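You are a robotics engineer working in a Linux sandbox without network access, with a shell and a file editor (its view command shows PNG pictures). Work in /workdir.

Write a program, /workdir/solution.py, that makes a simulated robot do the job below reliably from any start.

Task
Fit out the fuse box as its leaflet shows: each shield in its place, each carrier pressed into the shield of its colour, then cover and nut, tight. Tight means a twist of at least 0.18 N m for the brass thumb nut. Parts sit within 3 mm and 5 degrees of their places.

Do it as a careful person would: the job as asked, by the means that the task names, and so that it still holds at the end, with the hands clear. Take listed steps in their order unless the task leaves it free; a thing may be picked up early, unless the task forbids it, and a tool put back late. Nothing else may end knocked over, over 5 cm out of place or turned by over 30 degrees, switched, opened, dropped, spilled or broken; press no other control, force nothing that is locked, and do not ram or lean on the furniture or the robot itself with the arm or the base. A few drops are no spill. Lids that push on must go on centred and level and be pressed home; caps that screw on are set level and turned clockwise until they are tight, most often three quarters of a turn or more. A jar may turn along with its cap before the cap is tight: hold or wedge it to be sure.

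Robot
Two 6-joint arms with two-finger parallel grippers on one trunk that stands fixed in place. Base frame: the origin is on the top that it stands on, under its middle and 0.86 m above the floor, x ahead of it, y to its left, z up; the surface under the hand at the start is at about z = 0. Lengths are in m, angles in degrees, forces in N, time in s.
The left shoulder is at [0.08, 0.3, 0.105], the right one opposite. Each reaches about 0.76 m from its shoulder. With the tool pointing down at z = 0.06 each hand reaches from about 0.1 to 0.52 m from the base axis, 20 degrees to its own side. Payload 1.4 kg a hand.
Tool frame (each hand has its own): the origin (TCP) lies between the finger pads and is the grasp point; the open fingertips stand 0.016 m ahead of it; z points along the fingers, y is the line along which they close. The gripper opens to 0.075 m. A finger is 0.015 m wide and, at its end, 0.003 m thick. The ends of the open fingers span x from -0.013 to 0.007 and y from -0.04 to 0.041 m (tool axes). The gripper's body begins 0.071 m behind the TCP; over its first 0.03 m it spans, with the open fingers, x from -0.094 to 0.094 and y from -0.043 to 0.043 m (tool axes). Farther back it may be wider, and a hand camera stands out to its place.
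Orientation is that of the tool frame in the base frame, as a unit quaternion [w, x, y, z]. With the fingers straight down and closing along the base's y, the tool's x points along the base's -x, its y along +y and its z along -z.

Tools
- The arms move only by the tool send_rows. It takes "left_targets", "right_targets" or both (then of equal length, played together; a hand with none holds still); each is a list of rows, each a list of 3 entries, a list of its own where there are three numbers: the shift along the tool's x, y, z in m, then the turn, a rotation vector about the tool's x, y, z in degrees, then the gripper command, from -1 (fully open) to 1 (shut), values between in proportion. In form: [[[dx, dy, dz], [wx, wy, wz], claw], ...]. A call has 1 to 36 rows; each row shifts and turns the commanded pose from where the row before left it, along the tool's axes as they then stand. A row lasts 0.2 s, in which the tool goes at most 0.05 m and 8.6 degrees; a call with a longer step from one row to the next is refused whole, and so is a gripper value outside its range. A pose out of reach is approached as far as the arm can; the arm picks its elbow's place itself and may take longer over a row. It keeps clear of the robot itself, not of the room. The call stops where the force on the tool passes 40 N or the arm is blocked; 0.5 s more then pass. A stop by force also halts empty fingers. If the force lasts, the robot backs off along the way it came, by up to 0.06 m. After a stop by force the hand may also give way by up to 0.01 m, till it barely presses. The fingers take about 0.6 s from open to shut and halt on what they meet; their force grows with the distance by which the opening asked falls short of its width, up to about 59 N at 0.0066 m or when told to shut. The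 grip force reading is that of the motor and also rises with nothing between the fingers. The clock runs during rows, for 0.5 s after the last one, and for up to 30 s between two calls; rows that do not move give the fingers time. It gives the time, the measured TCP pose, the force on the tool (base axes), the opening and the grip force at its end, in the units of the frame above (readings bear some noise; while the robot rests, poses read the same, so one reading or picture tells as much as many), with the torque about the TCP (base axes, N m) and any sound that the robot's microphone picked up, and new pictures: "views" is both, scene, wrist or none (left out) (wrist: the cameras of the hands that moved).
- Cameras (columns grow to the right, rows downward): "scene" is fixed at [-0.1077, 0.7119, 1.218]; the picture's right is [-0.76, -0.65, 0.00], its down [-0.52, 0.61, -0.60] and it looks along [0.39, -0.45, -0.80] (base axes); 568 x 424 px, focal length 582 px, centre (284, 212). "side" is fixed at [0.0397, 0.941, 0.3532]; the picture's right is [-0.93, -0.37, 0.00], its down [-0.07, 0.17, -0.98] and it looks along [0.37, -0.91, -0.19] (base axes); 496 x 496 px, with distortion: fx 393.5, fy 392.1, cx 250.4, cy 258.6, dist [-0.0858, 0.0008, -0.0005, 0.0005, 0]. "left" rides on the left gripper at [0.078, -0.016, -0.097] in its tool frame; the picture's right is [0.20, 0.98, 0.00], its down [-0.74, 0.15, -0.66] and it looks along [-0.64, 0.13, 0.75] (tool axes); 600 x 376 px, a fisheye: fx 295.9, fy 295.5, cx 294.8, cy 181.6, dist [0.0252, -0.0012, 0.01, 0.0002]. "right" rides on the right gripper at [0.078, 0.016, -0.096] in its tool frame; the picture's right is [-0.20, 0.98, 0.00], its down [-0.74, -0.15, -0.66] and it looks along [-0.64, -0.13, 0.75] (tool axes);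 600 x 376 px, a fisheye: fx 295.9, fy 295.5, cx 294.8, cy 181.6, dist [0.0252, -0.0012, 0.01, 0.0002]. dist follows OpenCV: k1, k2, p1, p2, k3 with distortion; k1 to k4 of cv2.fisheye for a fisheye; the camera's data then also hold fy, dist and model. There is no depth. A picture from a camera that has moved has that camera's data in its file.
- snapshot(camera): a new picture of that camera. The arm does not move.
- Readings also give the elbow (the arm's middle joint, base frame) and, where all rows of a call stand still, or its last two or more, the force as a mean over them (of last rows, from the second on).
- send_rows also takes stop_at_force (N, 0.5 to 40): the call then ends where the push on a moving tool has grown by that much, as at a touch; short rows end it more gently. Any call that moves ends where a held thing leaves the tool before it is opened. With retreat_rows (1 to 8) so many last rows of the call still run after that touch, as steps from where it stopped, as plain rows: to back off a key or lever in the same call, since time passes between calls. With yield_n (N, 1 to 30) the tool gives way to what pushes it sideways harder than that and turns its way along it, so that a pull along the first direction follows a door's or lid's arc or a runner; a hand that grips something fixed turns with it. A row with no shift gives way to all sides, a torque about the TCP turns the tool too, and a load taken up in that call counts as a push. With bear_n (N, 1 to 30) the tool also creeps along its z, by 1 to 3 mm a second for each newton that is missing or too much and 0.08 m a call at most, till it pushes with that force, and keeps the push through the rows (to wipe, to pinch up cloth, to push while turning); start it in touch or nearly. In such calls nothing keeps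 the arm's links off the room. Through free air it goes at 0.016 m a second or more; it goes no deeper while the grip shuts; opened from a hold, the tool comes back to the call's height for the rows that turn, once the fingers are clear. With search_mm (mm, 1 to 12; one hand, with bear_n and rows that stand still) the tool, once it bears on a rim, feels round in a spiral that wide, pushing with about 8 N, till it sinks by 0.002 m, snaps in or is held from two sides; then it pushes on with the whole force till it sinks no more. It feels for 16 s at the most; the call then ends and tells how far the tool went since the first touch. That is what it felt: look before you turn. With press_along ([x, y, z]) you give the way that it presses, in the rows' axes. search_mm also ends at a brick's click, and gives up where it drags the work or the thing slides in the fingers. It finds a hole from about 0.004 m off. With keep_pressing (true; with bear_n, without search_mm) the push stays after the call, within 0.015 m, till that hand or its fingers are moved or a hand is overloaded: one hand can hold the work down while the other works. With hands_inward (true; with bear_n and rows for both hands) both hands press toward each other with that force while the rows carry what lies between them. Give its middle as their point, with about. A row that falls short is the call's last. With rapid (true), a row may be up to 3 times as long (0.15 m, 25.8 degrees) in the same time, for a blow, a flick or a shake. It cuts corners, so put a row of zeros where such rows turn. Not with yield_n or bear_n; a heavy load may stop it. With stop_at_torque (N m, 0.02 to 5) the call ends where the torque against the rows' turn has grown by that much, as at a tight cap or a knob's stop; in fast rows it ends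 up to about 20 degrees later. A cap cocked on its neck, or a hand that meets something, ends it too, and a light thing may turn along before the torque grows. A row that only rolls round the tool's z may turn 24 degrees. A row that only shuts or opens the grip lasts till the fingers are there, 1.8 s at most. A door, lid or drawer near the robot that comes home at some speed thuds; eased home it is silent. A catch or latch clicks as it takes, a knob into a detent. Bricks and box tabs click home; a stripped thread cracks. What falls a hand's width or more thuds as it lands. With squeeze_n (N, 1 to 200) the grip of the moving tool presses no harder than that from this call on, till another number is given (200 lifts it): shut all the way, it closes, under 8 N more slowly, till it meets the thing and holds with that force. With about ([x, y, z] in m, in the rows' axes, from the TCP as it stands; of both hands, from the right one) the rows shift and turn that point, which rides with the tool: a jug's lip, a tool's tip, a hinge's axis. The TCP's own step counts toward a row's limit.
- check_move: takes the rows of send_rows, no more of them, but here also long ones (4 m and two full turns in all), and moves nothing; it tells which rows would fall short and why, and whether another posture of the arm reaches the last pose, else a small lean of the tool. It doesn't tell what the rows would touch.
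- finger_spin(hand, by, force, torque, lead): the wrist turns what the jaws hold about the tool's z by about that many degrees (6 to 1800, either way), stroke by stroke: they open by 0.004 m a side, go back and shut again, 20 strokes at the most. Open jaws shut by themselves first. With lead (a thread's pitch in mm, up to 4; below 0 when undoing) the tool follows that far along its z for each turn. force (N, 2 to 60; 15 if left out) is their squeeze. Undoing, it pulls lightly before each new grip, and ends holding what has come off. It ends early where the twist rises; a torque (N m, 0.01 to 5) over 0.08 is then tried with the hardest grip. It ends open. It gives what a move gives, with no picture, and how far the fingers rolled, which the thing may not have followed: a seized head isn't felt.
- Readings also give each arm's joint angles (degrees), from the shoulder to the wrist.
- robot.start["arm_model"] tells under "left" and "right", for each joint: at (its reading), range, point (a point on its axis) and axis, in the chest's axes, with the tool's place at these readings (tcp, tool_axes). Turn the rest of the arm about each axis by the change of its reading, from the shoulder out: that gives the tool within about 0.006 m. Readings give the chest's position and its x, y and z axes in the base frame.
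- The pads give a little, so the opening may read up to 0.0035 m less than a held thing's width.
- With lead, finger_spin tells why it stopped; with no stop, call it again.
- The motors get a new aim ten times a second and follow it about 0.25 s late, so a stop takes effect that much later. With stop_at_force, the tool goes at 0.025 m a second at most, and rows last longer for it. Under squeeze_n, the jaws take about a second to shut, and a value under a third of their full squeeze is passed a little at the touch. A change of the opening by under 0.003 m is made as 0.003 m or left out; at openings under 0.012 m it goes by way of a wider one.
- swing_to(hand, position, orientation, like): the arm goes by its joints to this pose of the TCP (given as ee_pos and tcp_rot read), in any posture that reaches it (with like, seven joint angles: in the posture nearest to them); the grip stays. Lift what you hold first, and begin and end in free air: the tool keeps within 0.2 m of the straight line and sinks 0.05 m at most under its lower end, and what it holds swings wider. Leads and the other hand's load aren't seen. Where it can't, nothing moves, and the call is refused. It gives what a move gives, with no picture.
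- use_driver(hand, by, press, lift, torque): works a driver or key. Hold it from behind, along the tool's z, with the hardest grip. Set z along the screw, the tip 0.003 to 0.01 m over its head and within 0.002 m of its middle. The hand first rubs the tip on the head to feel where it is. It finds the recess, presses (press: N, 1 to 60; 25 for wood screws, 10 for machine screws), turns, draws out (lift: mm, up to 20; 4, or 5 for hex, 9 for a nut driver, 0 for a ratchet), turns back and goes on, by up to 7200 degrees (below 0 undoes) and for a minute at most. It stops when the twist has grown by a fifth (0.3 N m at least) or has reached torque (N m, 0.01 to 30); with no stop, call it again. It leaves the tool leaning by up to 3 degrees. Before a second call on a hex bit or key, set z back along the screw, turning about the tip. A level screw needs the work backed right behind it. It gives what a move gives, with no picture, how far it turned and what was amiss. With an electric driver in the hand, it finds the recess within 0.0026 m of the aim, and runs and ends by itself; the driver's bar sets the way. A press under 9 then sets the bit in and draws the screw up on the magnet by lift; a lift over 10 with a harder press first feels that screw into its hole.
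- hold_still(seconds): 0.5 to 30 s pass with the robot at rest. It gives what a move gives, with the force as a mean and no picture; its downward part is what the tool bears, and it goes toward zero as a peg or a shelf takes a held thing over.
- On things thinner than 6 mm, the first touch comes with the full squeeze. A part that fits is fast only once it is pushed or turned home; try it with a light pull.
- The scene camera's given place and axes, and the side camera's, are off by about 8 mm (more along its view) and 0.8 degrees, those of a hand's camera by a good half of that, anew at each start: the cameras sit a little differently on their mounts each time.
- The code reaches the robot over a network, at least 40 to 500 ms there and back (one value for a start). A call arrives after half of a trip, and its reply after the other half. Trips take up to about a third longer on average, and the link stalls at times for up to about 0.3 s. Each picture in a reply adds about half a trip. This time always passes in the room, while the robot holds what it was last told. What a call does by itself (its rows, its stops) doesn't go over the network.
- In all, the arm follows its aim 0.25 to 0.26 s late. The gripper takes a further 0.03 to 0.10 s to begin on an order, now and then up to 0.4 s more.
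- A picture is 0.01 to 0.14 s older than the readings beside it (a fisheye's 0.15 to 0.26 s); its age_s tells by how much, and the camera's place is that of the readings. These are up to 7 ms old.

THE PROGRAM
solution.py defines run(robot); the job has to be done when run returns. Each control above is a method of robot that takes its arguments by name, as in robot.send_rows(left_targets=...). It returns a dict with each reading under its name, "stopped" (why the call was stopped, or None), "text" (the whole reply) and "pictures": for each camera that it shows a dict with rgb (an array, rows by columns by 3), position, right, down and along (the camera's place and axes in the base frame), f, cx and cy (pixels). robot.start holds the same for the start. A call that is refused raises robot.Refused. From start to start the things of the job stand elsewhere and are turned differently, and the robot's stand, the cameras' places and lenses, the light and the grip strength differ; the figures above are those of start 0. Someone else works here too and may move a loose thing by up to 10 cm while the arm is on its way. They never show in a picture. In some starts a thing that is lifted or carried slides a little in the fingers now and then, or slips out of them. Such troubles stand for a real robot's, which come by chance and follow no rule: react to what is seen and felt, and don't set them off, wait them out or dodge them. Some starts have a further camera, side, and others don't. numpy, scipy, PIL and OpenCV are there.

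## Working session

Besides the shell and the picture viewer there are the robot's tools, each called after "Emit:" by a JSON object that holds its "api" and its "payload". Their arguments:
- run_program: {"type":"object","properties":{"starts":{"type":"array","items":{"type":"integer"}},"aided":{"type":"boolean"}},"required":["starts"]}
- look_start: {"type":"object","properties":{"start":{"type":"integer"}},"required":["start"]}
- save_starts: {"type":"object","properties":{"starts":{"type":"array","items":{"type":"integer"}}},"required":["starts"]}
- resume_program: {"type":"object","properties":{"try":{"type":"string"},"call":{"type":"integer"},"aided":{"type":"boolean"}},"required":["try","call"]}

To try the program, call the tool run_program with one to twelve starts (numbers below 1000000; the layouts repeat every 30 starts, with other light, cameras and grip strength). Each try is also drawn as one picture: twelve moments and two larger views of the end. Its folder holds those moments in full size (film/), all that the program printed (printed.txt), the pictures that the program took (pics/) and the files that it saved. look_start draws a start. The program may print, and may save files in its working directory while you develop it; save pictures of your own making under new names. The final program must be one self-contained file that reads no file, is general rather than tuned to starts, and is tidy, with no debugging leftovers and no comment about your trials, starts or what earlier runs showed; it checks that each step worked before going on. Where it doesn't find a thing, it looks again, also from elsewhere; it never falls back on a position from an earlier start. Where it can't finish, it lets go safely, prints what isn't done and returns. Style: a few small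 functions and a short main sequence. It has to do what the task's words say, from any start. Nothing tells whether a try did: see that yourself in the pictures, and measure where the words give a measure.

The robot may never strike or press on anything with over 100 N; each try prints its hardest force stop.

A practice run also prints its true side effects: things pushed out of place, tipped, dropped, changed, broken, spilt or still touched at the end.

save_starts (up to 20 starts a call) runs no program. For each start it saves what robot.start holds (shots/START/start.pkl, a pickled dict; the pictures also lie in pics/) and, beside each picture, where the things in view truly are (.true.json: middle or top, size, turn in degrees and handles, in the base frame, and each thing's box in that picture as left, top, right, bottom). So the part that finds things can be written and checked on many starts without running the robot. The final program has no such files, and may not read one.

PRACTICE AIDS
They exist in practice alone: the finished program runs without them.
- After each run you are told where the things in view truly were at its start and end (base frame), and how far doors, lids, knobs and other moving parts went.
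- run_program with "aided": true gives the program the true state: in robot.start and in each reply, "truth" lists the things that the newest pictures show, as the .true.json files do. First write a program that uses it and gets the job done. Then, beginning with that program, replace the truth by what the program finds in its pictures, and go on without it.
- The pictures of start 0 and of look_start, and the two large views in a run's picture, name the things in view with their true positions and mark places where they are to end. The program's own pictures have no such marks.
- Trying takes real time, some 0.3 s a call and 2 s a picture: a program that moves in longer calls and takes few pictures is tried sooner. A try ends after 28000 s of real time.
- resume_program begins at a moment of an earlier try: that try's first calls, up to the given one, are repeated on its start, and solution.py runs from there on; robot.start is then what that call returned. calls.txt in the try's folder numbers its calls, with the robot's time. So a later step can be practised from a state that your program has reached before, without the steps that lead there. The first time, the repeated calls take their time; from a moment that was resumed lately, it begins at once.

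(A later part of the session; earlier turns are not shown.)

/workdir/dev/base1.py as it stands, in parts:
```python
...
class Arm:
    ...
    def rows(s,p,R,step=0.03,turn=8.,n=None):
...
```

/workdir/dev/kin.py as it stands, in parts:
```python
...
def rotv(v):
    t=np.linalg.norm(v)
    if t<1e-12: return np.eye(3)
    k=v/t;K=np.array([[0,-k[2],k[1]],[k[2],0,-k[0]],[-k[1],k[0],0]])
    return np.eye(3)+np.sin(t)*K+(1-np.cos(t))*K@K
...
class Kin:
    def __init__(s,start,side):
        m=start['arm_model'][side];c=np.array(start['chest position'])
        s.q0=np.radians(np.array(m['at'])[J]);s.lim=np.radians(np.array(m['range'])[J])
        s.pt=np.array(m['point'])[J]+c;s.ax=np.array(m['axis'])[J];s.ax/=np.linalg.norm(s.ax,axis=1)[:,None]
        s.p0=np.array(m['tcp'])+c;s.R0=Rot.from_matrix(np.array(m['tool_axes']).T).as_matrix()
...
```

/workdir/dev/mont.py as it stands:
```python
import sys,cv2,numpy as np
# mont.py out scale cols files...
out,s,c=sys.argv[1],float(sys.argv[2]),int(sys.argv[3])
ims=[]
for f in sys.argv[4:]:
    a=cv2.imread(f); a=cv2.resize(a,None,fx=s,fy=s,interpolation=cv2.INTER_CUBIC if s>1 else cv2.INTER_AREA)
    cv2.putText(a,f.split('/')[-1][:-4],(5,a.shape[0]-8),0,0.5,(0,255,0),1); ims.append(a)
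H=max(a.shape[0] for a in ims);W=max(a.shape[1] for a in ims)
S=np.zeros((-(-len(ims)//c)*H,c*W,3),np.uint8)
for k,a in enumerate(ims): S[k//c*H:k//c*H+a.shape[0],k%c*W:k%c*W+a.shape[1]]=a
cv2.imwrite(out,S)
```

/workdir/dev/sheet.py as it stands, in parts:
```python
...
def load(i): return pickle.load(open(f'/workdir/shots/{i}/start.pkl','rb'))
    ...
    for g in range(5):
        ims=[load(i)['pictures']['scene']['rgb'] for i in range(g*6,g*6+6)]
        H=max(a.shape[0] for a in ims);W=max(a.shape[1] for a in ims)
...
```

View /workdir/dev/t.png

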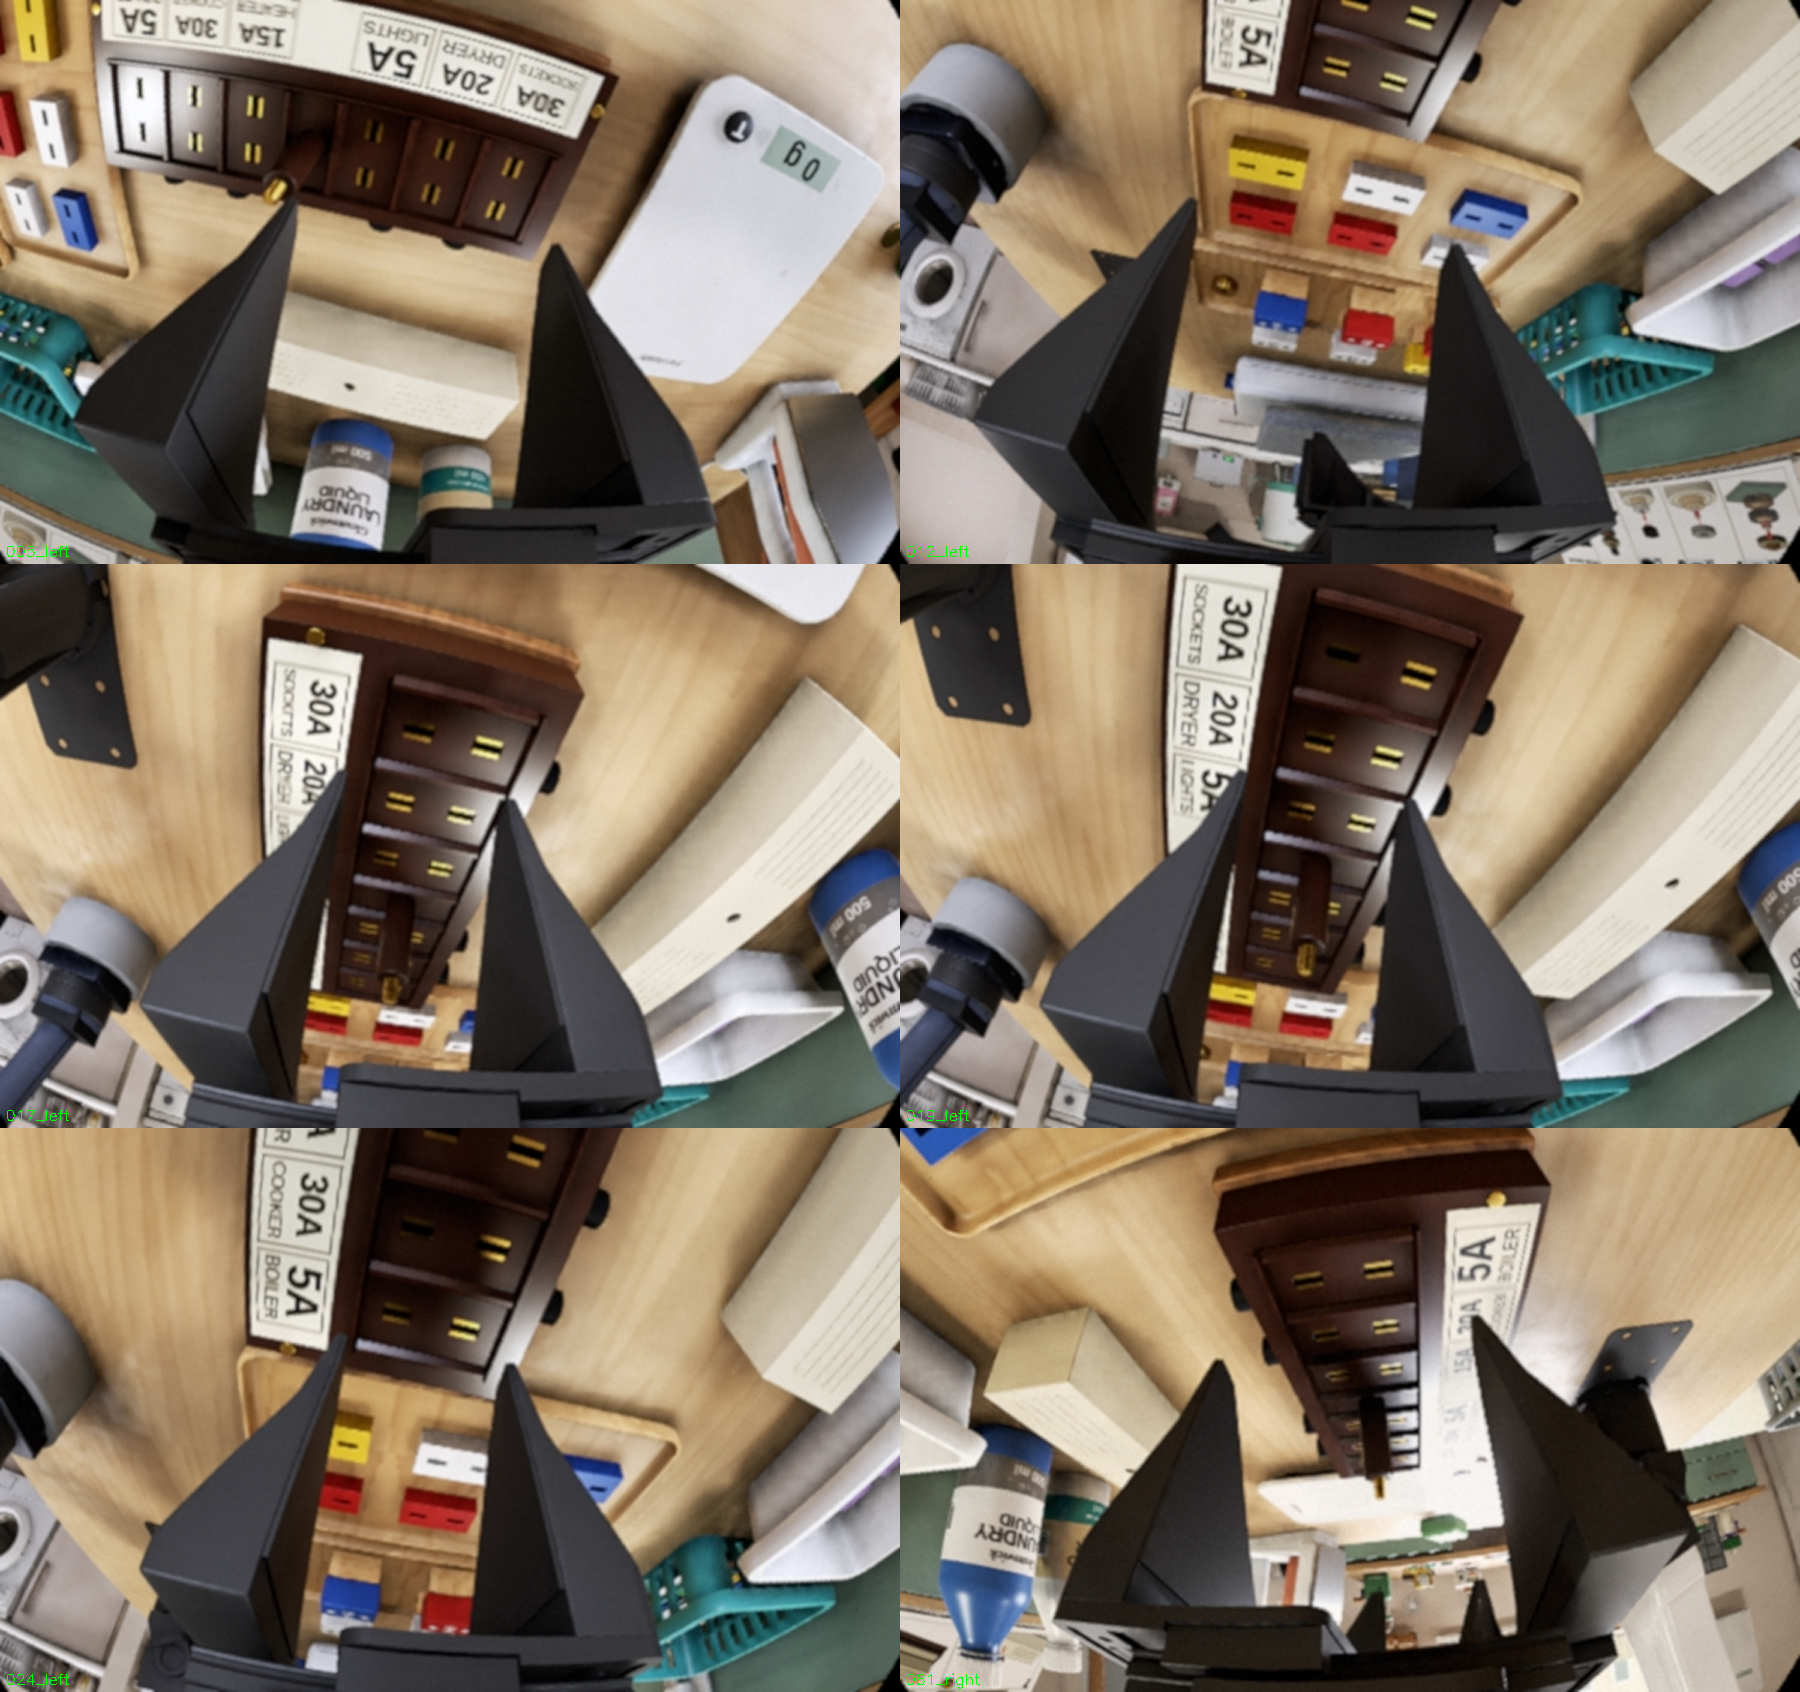

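View /workdir/dev/t2.png

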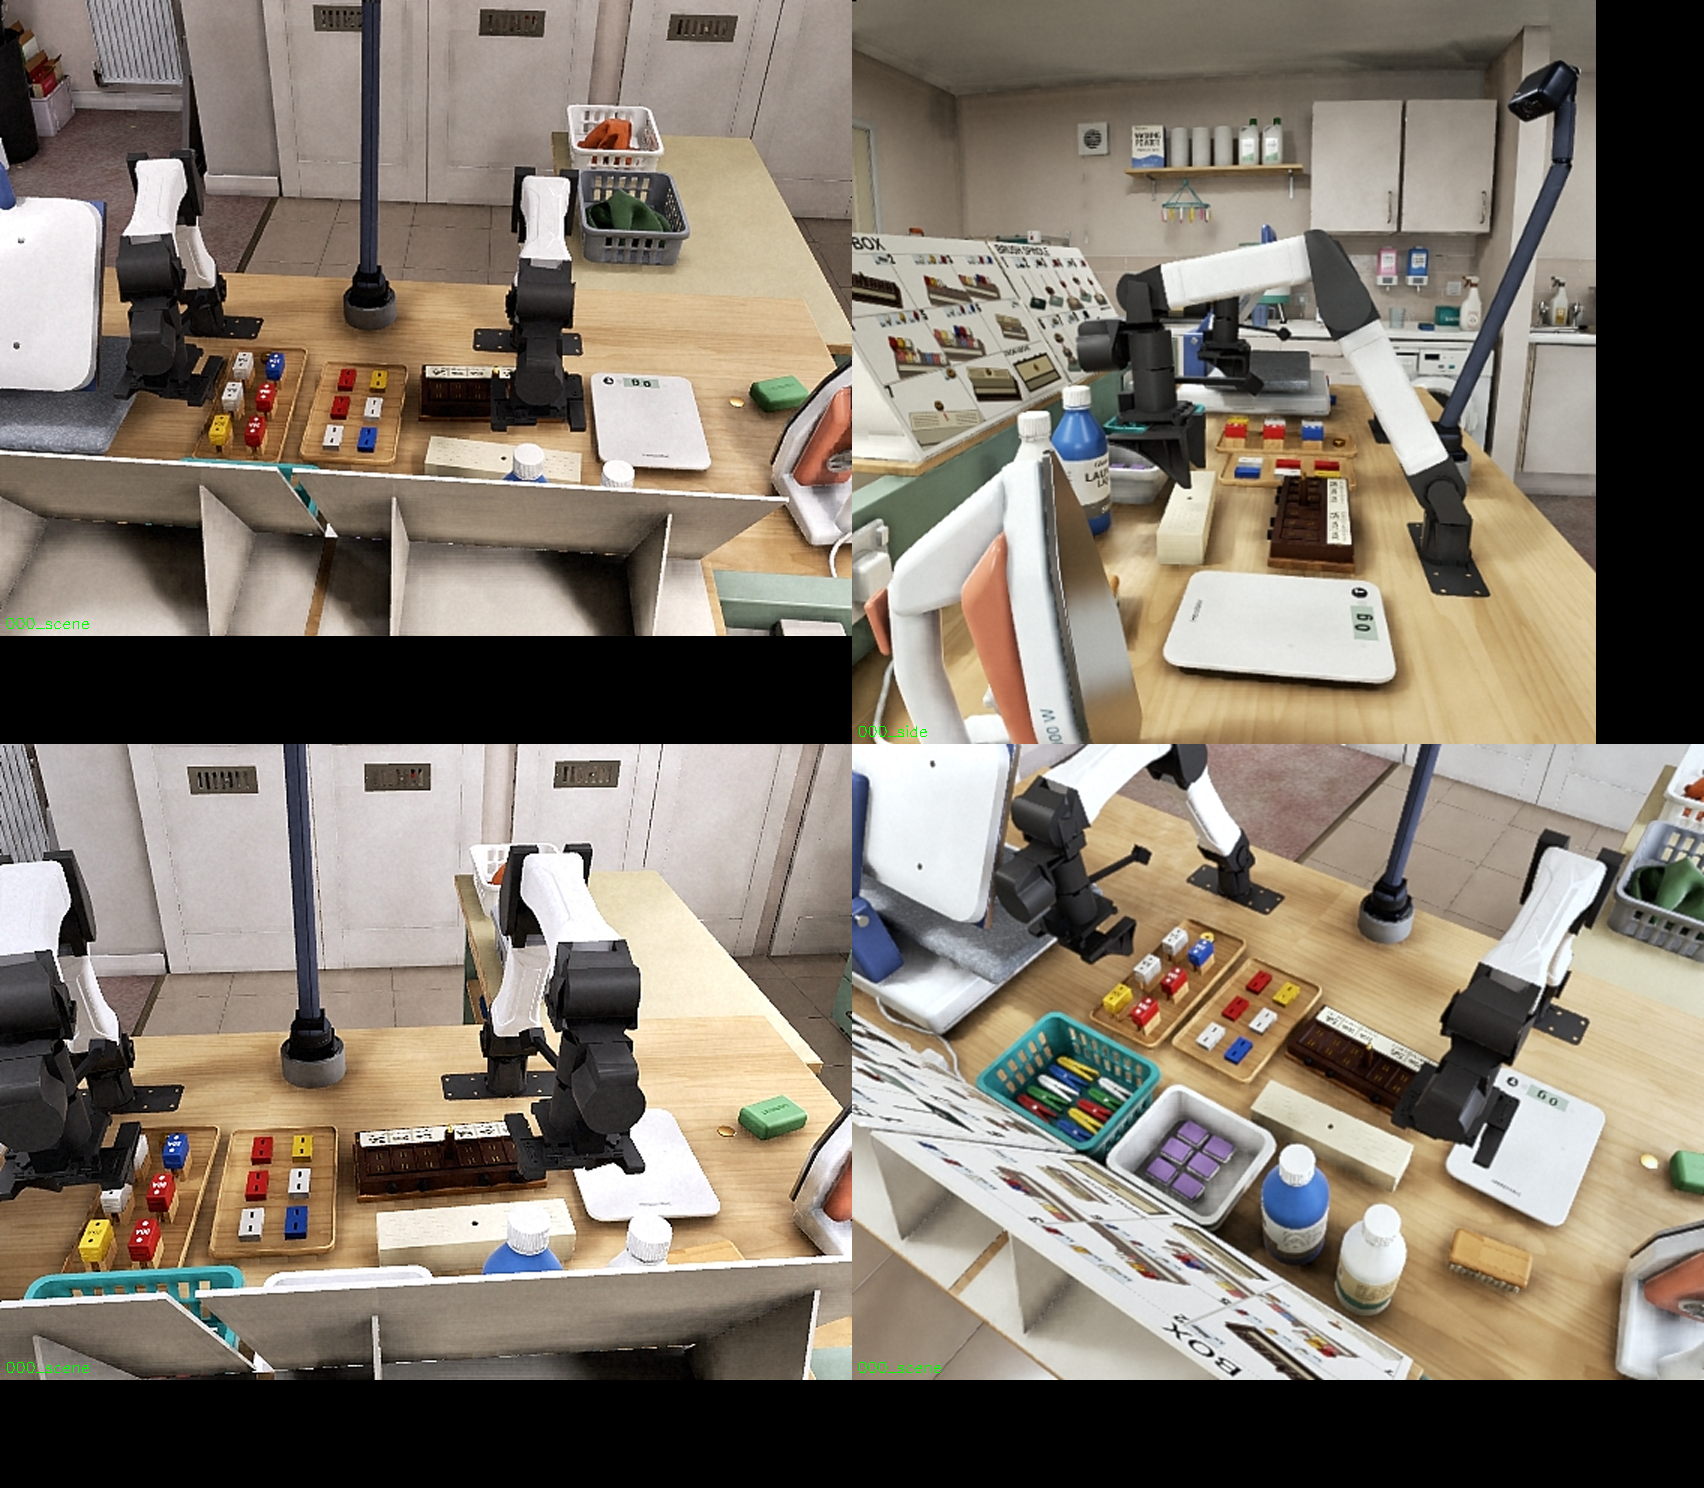

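```bash
cd /workdir
cat > dev/cam.py <<'E'
import numpy as np, cv2, pickle, json
class Cam:
    def __init__(s,pic):
        s.rgb=pic['rgb'];s.f=np.array([pic['f'],pic.get('fy',pic['f'])]);s.c=np.array([pic['cx'],pic['cy']])
        s.k=pic.get('dist');s.model=pic.get('model')
        R=np.array([pic['right'],pic['down'],pic['along']]).T;u,_,v=np.linalg.svd(R)
        s.T=np.eye(4);s.T[:3,:3]=u@v;s.T[:3,3]=pic['position']
    def px(s,P):
        r=np.hypot(P[...,0],P[...,1])+1e-12
        if s.model=='fisheye':
            t=np.arctan2(r,P[...,2]);t2=t*t;k=s.k
            d=t*(1+t2*(k[0]+t2*(k[1]+t2*(k[2]+t2*k[3]))))
        else:
            d=r/P[...,2]
            if s.model: d=d*(1+s.k[0]*d*d+s.k[1]*d**4)
        return P[...,:2]*(d/r)[...,None]*s.f+s.c
    def ray(s,uv):
        m=(np.asarray(uv,float)-s.c)/s.f;d=np.hypot(m[...,0],m[...,1])+1e-12;t=d.copy()
        if s.model=='fisheye':
            k=s.k
            for i in range(8): t2=t*t;t=d/(1+t2*(k[0]+t2*(k[1]+t2*(k[2]+t2*k[3]))))
        else:
            if s.model:
                for i in range(8): t=d/(1+s.k[0]*t*t+s.k[1]*t**4)
            t=np.arctan(t)
        return np.concatenate([m*(np.sin(t)/d)[...,None],np.cos(t)[...,None]],-1)
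def inv(T):
    I=np.eye(4);I[:3,:3]=T[:3,:3].T;I[:3,3]=-T[:3,:3].T@T[:3,3];return I
def xf(T,P): return P@T[:3,:3].T+T[:3,3]
def place(x,y,z,yaw):
    c,s=np.cos(np.radians(yaw)),np.sin(np.radians(yaw));return np.array([[c,-s,0,x],[s,c,0,y],[0,0,1,z],[0,0,0,1.]])
def ortho(cam,Tco,z,x0,x1,y0,y1,res=0.0002):
    X,Y=np.meshgrid(np.arange(x0,x1,res),np.arange(y1,y0,-res));P=np.stack([X,Y,np.full_like(X,z)],-1)
    uv=cam.px(xf(Tco,P)).astype(np.float32);return cv2.remap(cam.rgb,uv[...,0],uv[...,1],cv2.INTER_CUBIC)
def grid(im,x0,y1,res,step=0.01):
    im=im.copy();H,W=im.shape[:2]
    for x in np.arange(np.ceil(x0/step),(x0+W*res)/step):
        u=int(round((x*step-x0)/res));cv2.line(im,(u,0),(u,8),(0,255,0));cv2.putText(im,'%d'%round(x*step*1000),(u-10,20),0,0.35,(0,255,0))
    for y in np.arange(np.floor(y1/step),(y1-H*res)/step,-1):
        v=int(round((y1-y*step)/res));cv2.line(im,(0,v),(8,v),(0,255,0));cv2.putText(im,'%d'%round(y*step*1000),(10,v+4),0,0.35,(0,255,0))
    return im
def views(run):
    out=[]
    for r in pickle.load(open(f'/workdir/runs/{run}/log.pkl','rb'))[2:]:
        for k,p in r.get('pictures',{}).items():
            if k in('left','right'): out.append((k,r,Cam(p)))
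    return out
def truth(run,name):
    r=pickle.load(open(f'/workdir/runs/{run}/log.pkl','rb'))[0]
    return [place(*t['centre'][:2],t['foot_top_z'][0],t['yaw']) for t in r['truth'] if t['name']==name]
def gamma(a,g=0.6): return (255*(a/255.)**g).astype(np.uint8)
E
cat > dev/t2.py <<'E'
import sys;sys.path.insert(0,'/workdir/dev')
from cam import *
o=[]
for run,k in (('004_start0',1),('004_start3',3)):
    V=views(run);B=truth(run,'fuse box base')[0]
    c=V[k][2]
    o.append(grid(gamma(ortho(c,inv(c.T)@B,0.03,-0.15,0.15,-0.075,0.075,0.0002)),-0.15,0.075,0.0002))
cv2.imwrite('/workdir/dev/t.png',np.vstack(o)[...,::-1])
E
python3 dev/t2.py
```

```text
(no output)
```

View /workdir/dev/t.png

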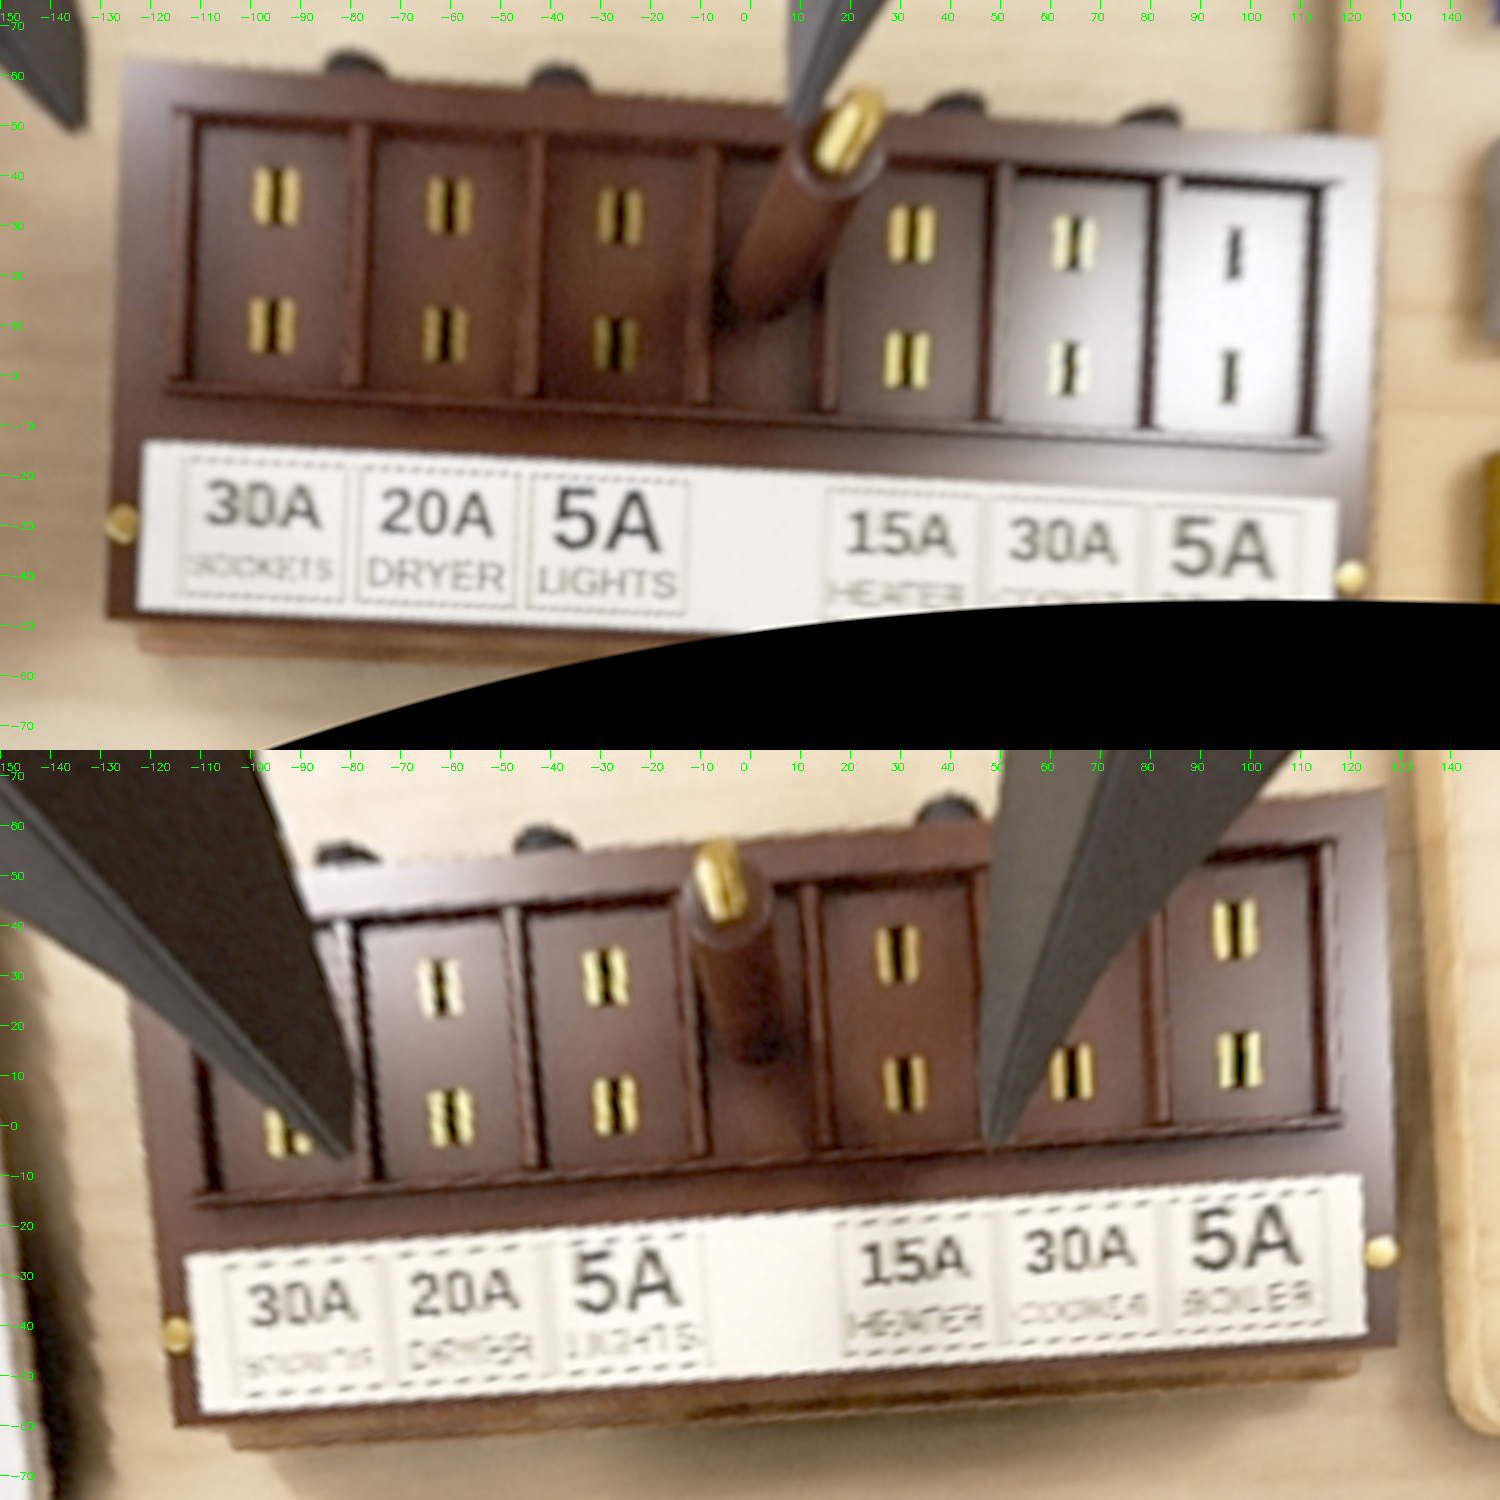

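```bash
cd /workdir
cat > dev/fit.py <<'E'
import numpy as np, cv2
from cam import *
from kin import rotv
from scipy.spatial.transform import Rotation as Rot
MM=1e-3
class Shape:
    """Edge samples (mm in): point, tangent, across direction, polarity (+1 brighter across, 0 unknown), weight."""
    def __init__(s): s.rows=[];s.boxes=[];s.posts=[];s.tags=[]
    def line(s,a,b,across,sign=0,w=1,n=None,step=3.,tag=''):
        a,b=np.array(a,float),np.array(b,float);L=np.linalg.norm(b-a);n=n or max(2,int(round(L/step)))
        for t in np.linspace(0,1,n+2)[1:-1]: s.rows.append([*(a+t*(b-a)),*((b-a)/L),*across,sign,w]);s.tags.append(tag)
    def rect(s,x,y,z,dx,dy,sign=0,w=1,nx=None,ny=None,tag=''):
        for k in(-1,1):
            if nx!=0: s.line((x-dx,y+k*dy,z),(x+dx,y+k*dy,z),(0,k,0),sign,w,nx,tag=tag)
            if ny!=0: s.line((x+k*dx,y-dy,z),(x+k*dx,y+dy,z),(k,0,0),sign,w,ny,tag=tag)
    def ring(s,x,y,z,r,sign=0,w=1,n=12,tag=''):
        for a in np.arange(n)*2*np.pi/n:
            c,d=np.cos(a),np.sin(a);s.rows.append([x+r*c,y+r*d,z,-d,c,0,c,d,0,sign,w]);s.tags.append(tag)
    def solid(s,x,y,z0,z1,dx,dy): s.boxes.append([[x-dx,y-dy,z0],[x+dx,y+dy,z1]])
    def block(s,x,y,z0,z1,dx,dy,w=1,nx=None,ny=None,nz=None,tag=''):
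        s.solid(x,y,z0,z1,dx,dy);s.rect(x,y,z0,dx,dy,0,w,nx,ny,tag+'b');s.rect(x,y,z1,dx,dy,0,w,nx,ny,tag+'t')
        for i in(-1,1):
            for j in(-1,1): s.line((x+i*dx,y+j*dy,z0),(x+i*dx,y+j*dy,z1),(i,j,0),0,w,nz,tag=tag+'v')
    def done(s):
        A=np.array(s.rows);s.P=A[:,:3]*MM;s.U=A[:,3:6];s.D=A[:,6:9];s.sign=A[:,9];s.w=A[:,10];s.B=np.array(s.boxes).reshape(-1,2,3)*MM;s.tags=np.array(s.tags);return s
def hidden(eye,P,B,skin=0.0004):
    d=eye-P;d=np.where(np.abs(d)<1e-9,1e-9,d)[:,None]
    a=(B[None,:,0]+skin-P[:,None])/d;b=(B[None,:,1]-skin-P[:,None])/d
    lo=np.minimum(a,b).max(-1);hi=np.maximum(a,b).min(-1)
    return ((hi>lo)&(hi>0)&(lo<1)).any(1)
def prep(cam):
    if not hasattr(cam,'img'):
        cam.img=cv2.GaussianBlur(cam.rgb.astype(np.float32),(0,0),0.6)
        if not hasattr(cam,'mask'): cam.mask=np.zeros(cam.rgb.shape[:2],np.uint8)
def visible(cam,S,T,others=()):
    eye=inv(T)[:3,3];ok=~hidden(eye,S.P,S.B);Pc=xf(T,S.P)
    for O,To in others:
        I=inv(To);ok&=~hidden(I[:3,3],xf(I,Pc),O.B,-0.001)
    uv=cam.px(Pc);H,W=cam.mask.shape
    ok&=(uv[:,0]>3)&(uv[:,0]<W-4)&(uv[:,1]>3)&(uv[:,1]<H-4)&(Pc[:,2]>0.02)
    i=np.flatnonzero(ok);return i[cam.mask[uv[i,1].astype(int),uv[i,0].astype(int)]==0]
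def frames(cam,S,T,i):
    uv=cam.px(xf(T,S.P[i]));t=cam.px(xf(T,S.P[i]+1e-4*S.U[i]))-uv;d=cam.px(xf(T,S.P[i]+1e-4*S.D[i]))-uv
    n=np.stack([t[:,1],-t[:,0]],1);n/=np.linalg.norm(n,axis=1)[:,None]+1e-12
    return uv,n*np.where((n*d).sum(1)<0,-1,1)[:,None]
def strength(g,sign):
    return np.where(sign==0,np.sqrt((g*g).mean(-1)),np.maximum(0,sign*g.mean(-1)))
def probe(cam,uv,n,sign,reach):
    o=np.arange(-reach-1,reach+1.01,0.5);X=(uv[:,None]+o[None,:,None]*n[:,None]).astype(np.float32)
    v=cv2.remap(cam.img,X[...,0],X[...,1],cv2.INTER_CUBIC,borderMode=cv2.BORDER_REPLICATE)
    g=v[:,2:]-v[:,:-2];e=strength(g,sign[:,None]);o=o[2:-2]
    l,m,r=e[:,:-2],e[:,1:-1],e[:,2:]
    sc=np.where((m>=l)&(m>r),m*np.exp(-0.5*(o/reach*1.3)**2),0);k=sc.argmax(1);a=np.arange(len(k))
    l,m,r=l[a,k],m[a,k],r[a,k]
    off=o[k]+0.25*(l-r)/np.minimum(l-2*m+r,-1e-6)
    return off,np.where(sc[a,k]>0,m,0),g[a,k+1].mean(-1)
def twist(x):
    T=np.eye(4);T[:3,:3]=rotv(x[3:]);T[:3,3]=x[:3];return T
def untwist(T): return np.r_[T[:3,3],Rot.from_matrix(T[:3,:3]).as_rotvec()]
def jac(cam,T,P,n):
    Pc=xf(T,P);uv=cam.px(Pc)
    G=np.stack([((cam.px(Pc+1e-5*T[:3,k])-uv)*n).sum(1)/1e-5 for k in range(3)],1)
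    return np.hstack([G,np.cross(P,G)])
BIAS=0.
def refine(cam,S,T,prior,sig,others=(),reaches=(5,4,3,2,2,1.5,1.5),out=None):
    prep(cam);W=np.diag(1/np.array(sig)**2)
    for reach in reaches:
        i=visible(cam,S,T,others)
        if len(i)<8: return T,0.
        uv,n=frames(cam,S,T,i);off,e,pol=probe(cam,uv,n,S.sign[i],reach);Jm=jac(cam,T,S.P[i],n)
        off=off+BIAS*np.sign(pol)
        w0=S.w[i]*e*e/(e*e+36);x=np.zeros(6);x0=untwist(inv(prior)@T)
        for _ in range(4):
            r=off-Jm@x;w=w0/(1+(r/(0.3*reach))**2)**2 if _ else w0
            A=Jm.T@(Jm*w[:,None]);x=np.linalg.solve(A+W,Jm.T@(w*off)-W@x0)
        T=T@twist(x)
    if out is not None: out.update(i=i,n=n,uv=uv,off=off,w=w,J=Jm,r=r,pol=pol,A=A)
    return T,float(w.sum()/S.w[i].sum())
def sweep(cam,S,T,span,turns=(0,),others=(),step=1.5):
    """Best picture shift and turn about the shape's z."""
    prep(cam);best=(-1,T)
    if not hasattr(cam,'grad'):
        b=cv2.GaussianBlur(cam.img,(0,0),0.8);cam.grad=np.stack([cv2.Sobel(b,-1,1,0,scale=1/8),cv2.Sobel(b,-1,0,1,scale=1/8)],-1);cam.grad[cam.mask>0]=0
    o=np.arange(-span,span+.1,step);O=np.stack(np.meshgrid(o,o),-1).reshape(-1,2);H,W=cam.mask.shape
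    for a in turns:
        Ta=T@place(0,0,0,a);i=visible(cam,S,Ta,others)
        if len(i)<8: continue
        i=i[::len(i)//200+1];uv,n=frames(cam,S,Ta,i);X=np.rint(uv[:,None]+O).astype(int)
        G=cam.grad[X[...,1].clip(0,H-1),X[...,0].clip(0,W-1)];n=n.astype(np.float32)
        g=G[...,0]*n[:,0,None,None]+G[...,1]*n[:,1,None,None];t=G[...,0]*n[:,1,None,None]-G[...,1]*n[:,0,None,None]
        e=np.maximum(0,strength(g,S.sign[i,None])-np.sqrt((t*t).mean(-1)));sc=S.w[i]@(e/(e+8))/S.w[i].sum();k=sc.argmax()
        if sc[k]>best[0]:
            c=uv.mean(0);u,v=cam.ray(c),cam.ray(c+O[k]);Q=np.eye(4);Q[:3,:3]=rotv(np.cross(u,v));best=(sc[k],Q@Ta)
    return best[1],best[0]
def draw(cam,items,z=2,others=()):
    prep(cam);im=cv2.resize(gamma(cam.rgb,0.7),None,fx=z,fy=z,interpolation=cv2.INTER_CUBIC)
    for S,T in items:
        i=visible(cam,S,T,others)
        for u in (cam.px(xf(T,S.P[i]))+0.5)*z-0.5: cv2.circle(im,tuple(np.rint(u*16).astype(int)),14,(0,255,0),-1,cv2.LINE_AA,4)
    return im
E
cat > dev/t3.py <<'E'
import sys,time;sys.path.insert(0,'/workdir/dev')
from fit import *
import fit
np.set_printoptions(precision=2,suppress=True,linewidth=200)
G=dict(top=30.,bx=123.,by=53.,w1=29.,pitch=33.,wy=18.,cy=13.,sx=1.3,sy=5.5,brass=4.3,lx=118.,l0=-19.,l1=-51.,lz=30.5,cz=30.3,screw=121.,scy=-35.,scz=31.5,px=125.,py=55.,pz=10.,rz=34.,ry=27.,rx=113.,pr=8.,pt=72.,sr=3.5)
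def base(g):
    S=Shape();t=g['top']
    S.solid(0,0,0,t,g['bx'],g['by']);S.rect(0,0,t,g['bx'],g['by'],0,0.5,40,20,'top')
    S.rect(0,0,g['pz'],g['px'],g['py'],0,0.05,20,10,'pl')
    S.rect(0,(g['l0']+g['l1'])/2,g['lz'],g['lx'],(g['l0']-g['l1'])/2,-1,1,50,10,'label')
    for k in(-1,1):
        S.ring(k*g['screw'],g['scy'],g['scz'],3,0,0.1,8,'screw')
        for j in range(3):
            x=k*(g['w1']+j*g['pitch'])
            for m in(-1,1):
                y=g['wy']+m*g['cy']
                S.rect(x,y,g['cz'],g['sx'],g['sy'],1,1,1,3,'slot')
                S.rect(x,y,g['cz'],g['brass'],g['sy'],-1,0.5,0,3,'brass')
                for a in(-1,1): S.rect(x+a*(g['brass']+g['sx'])/2,y,g['cz'],1.5,g['sy'],-1,1,1,0,'brassend')
    S.solid(0,g['wy'],t,g['pt'],8,8);S.solid(0,g['wy'],t,88,4,4)
    return S.done()
FING={'left':[(45,280),(190,125),(205,125),(178,345),(335,345),(360,155),(380,155),(480,330),(480,376),(90,376)],'right':None}
def mask(side,r,c):
    m=np.zeros((376,600),np.uint8);w=r[side+'_grip_width'];k=(0.075-w)/0.029
    A=np.array([(40+45*k,280+15*k),(188+32*k,123+5*k),(207+32*k,123+5*k),(180+40*k,376),(100,376)]);B=np.array([(330-25*k,376),(358-32*k,152-5*k),(382-32*k,152-5*k),(485-40*k,320),(485,376)])
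    for P in(A,B):
        if side=='right': P=P*[-1,1]+[590,0]
        cv2.fillPoly(m,[P.astype(np.int32)],255)
    m[335:]=255;c.mask=cv2.dilate(m,np.ones((9,9)))
if __name__=='__main__':
    S=base(G);D=[];ims=[]
    for run in('004_start0','004_start3','004_start11'):
        B=truth(run,'fuse box base')[0]
        for side,r,c in views(run):
            mask(side,r,c);T0=inv(c.T)@B;t0=time.time()
            T,s1=sweep(c,S,T0,30,(-4,-2,0,2,4))
            T,s=refine(c,S,T,T,[.01]*3+[.05]*3,reaches=(6,5,5,4,3,3,2,2,1.5,1.5))
            n=len(visible(c,S,T));D.append((run,side,r,c,T,s,n))
        print(run,' '.join('%d:%.2f'%(d[6],d[5]) for d in D if d[0]==run),time.time()-t0)
    for d in D:
        for a in('grad','img'):
            if hasattr(d[3],a): delattr(d[3],a)
        d[2].pop('pictures',None)
    pickle.dump(D,open('/workdir/dev/D.pkl','wb'))
    cv2.imwrite('/workdir/dev/t.png',np.vstack([np.hstack([draw(D[k][3],[(S,D[k][4])],1.5)[:400] for k in ks]) for ks in((1,10),(15,33))])[...,::-1])
E
python3 dev/t3.py
```

```text
004_start0 463:0.56 408:0.45 461:0.50 351:0.57 383:0.47 270:0.48 184:0.36 133:0.40 319:0.44 396:0.46 292:0.32 271:0.34 306:0.40 198:0.39 189:0.33 180:0.29 178:0.32 181:0.25 181:0.28 182:0.27 180:0.31 180:0.31 184:0.33 183:0.36 183:0.33 184:0.38 183:0.38 184:0.38 313:0.34 429:0.18 386:0.34 392:0.27 375:0.28 362:0.39 333:0.43 299:0.44 330:0.41 331:0.40 385:0.36 0.14171123504638672
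004_start3 472:0.45 472:0.37 452:0.39 355:0.46 380:0.38 290:0.42 160:0.22 165:0.42 384:0.42 472:0.43 300:0.34 303:0.34 336:0.37 213:0.24 183:0.19 162:0.22 159:0.16 163:0.21 163:0.17 164:0.19 166:0.20 163:0.20 160:0.23 161:0.22 161:0.24 162:0.25 162:0.24 162:0.26 431:0.21 228:0.19 325:0.39 312:0.35 319:0.36 284:0.42 286:0.44 325:0.40 362:0.37 410:0.36 421:0.35 0.11095452308654785
004_start11 416:0.40 443:0.37 377:0.39 397:0.34 286:0.43 215:0.36 158:0.41 344:0.32 455:0.41 275:0.37 294:0.35 325:0.35 203:0.35 190:0.34 193:0.31 198:0.32 189:0.31 188:0.31 191:0.31 193:0.32 190:0.32 208:0.38 200:0.33 196:0.36 206:0.40 205:0.38 208:0.39 92:0.11 359:0.42 411:0.21 399:0.16 334:0.21 374:0.12 318:0.21 283:0.22 305:0.27 315:0.33 352:0.31 0.15438318252563477
```

View /workdir/dev/t.png

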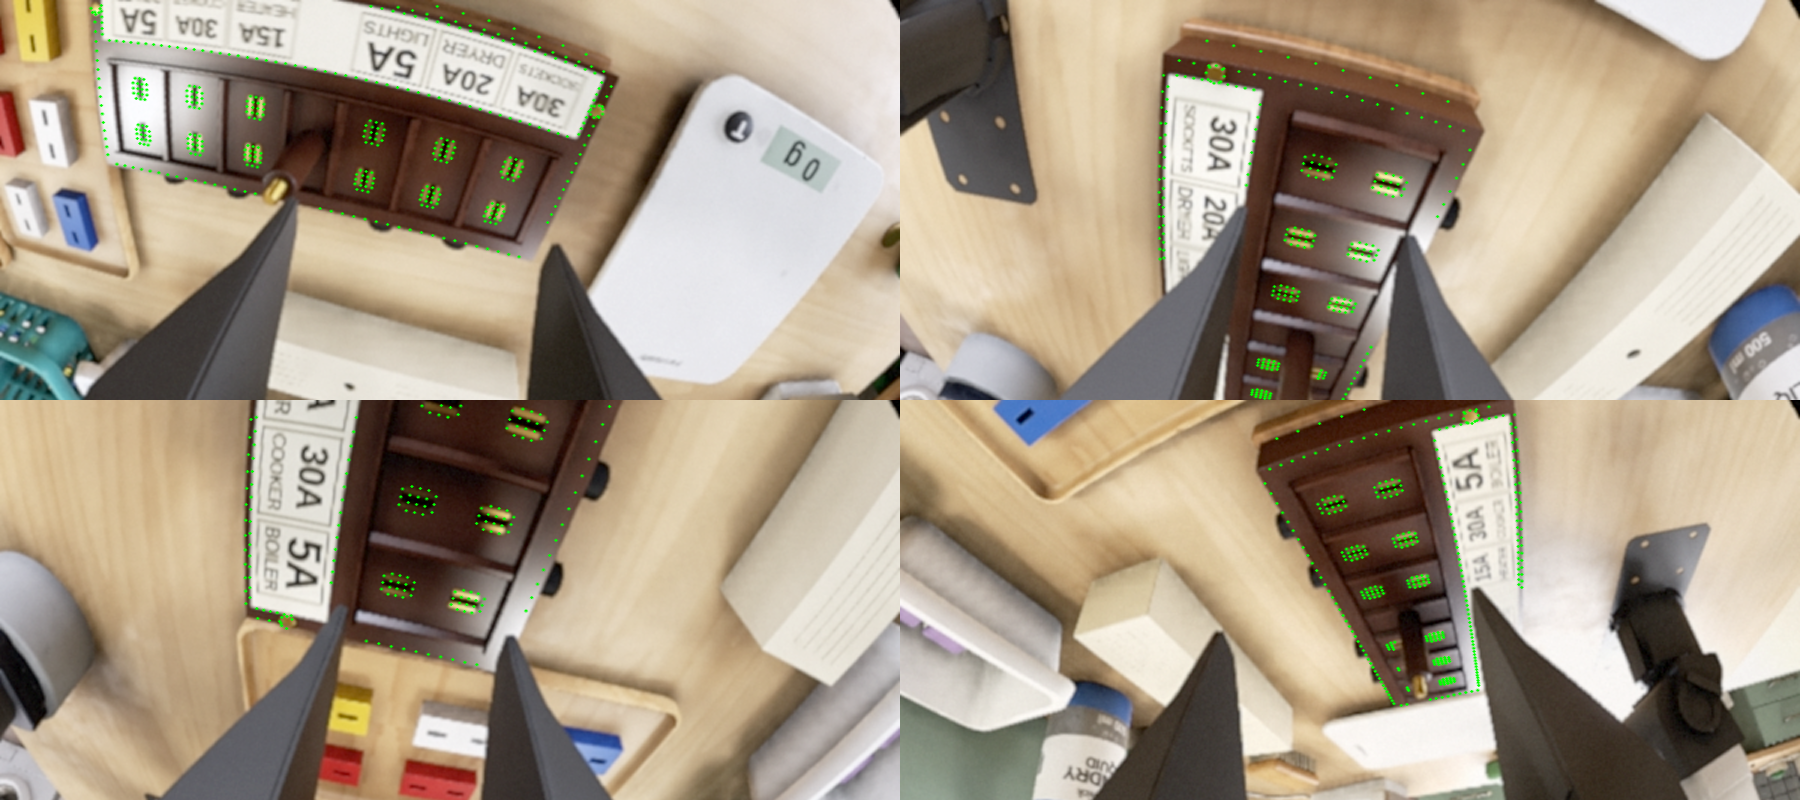

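```bash
cd /workdir; cat > dev/geo.py <<'E'
import sys;sys.path.insert(0,'/workdir/dev')
from fit import *
import fit
def adjust(build,G,free,data,reaches=(4,3,3,2,2,2,1.5,1.5),sig=[.01]*3+[.05]*3,minscore=0.2):
    """data: list of [cam,T]; refines G[free] and the poses"""
    G=dict(G)
    for reach in reaches:
        S=build(G);dP=[]
        for f in free:
            g=dict(G);g[f]+=0.01;dP.append((build(g).P-S.P)/0.01)
        dP=np.stack(dP,-1);H=np.eye(len(free)+1)*0.3;b=np.zeros(len(free)+1);sc=[];res=[]
        for d in data:
            o={};d[1],s=refine(d[0],S,d[1],d[1],sig,reaches=(reach,reach),out=o);sc.append(s)
            if s<minscore: continue
            Jg=np.einsum('nk,nkf->nf',o['J'][:,:3],dP[o['i']]);Jg=np.c_[Jg,-np.sign(o['pol'])];w=o['w']
            Ai=np.linalg.inv(o['A']+np.diag(1/np.array(sig)**2));C=o['J'].T@(Jg*w[:,None])
            H+=Jg.T@(Jg*w[:,None])-C.T@Ai@C;b+=Jg.T@(w*o['r'])-C.T@Ai@(o['J'].T@(w*o['r']))
            res.append(np.sqrt((w*o['r']**2).sum()/w.sum()))
        x=np.linalg.solve(H,b)*1.3
        for f,v in zip(free,x): G[f]+=v
        fit.BIAS+=x[-1]
        print(reach,'score %.3f rms %.3f bias %.2f'%(np.mean(sc),np.mean(res),fit.BIAS))
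    print({k:round(float(v),2) for k,v in G.items()})
    return G
E
cat > dev/t4.py <<'E'
from geo import *
import t3
D=pickle.load(open('/workdir/dev/D.pkl','rb'))
keep=[k for k,d in enumerate(D) if d[5]>0.3 and d[6]>200 and not (d[1]=='left' and 15<=k%39<=27)]
data=[[D[k][3],D[k][4]] for k in keep];print(len(data))
G=dict(t3.G);G.update(px=125,pz=10)
free=[k for k in G if k not in('pitch','top','rz','ry','rx','pr','pt','sr')]
G=adjust(t3.base,G,free,data,reaches=(5,5,4,4,3,3,3,2,2,2,1.5,1.5))
pickle.dump((G,fit.BIAS),open('/workdir/dev/G.pkl','wb'))
o=[]
for k in (1,9,22):
    c,T=data[k];o.append(grid(gamma(ortho(c,T,0.030,-0.14,0.14,-0.06,0.06,0.0002)),-0.14,0.06,0.0002))
cv2.imwrite('/workdir/dev/t.png',np.vstack(o)[...,::-1])
E
cd dev; python3 t4.py
```

```text
54
5 score 0.607 rms 0.549 bias -0.19
5 score 0.748 rms 0.381 bias -0.15
4 score 0.745 rms 0.308 bias -0.12
4 score 0.746 rms 0.306 bias -0.12
3 score 0.706 rms 0.268 bias -0.11
3 score 0.706 rms 0.267 bias -0.11
3 score 0.707 rms 0.267 bias -0.11
2 score 0.628 rms 0.221 bias -0.10
2 score 0.629 rms 0.220 bias -0.10
2 score 0.629 rms 0.220 bias -0.09
1.5 score 0.562 rms 0.190 bias -0.08
1.5 score 0.563 rms 0.189 bias -0.07
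{'top': 30.0, 'bx': 124.75, 'by': 52.26, 'w1': 28.92, 'pitch': 33.0, 'wy': 15.2, 'cy': 12.4, 'sx': 1.42, 'sy': 4.92, 'brass': 3.93, 'lx': 118.01, 'l0': -20.56, 'l1': -52.19, 'lz': 30.38, 'cz': 30.33, 'screw': 121.15, 'scy': -36.36, 'scz': 30.86, 'px': 125.05, 'py': 55.15, 'pz': 8.72, 'rz': 34.0, 'ry': 27.0, 'rx': 113.0, 'pr': 8.0, 'pt': 72.0, 'sr': 3.5}
```

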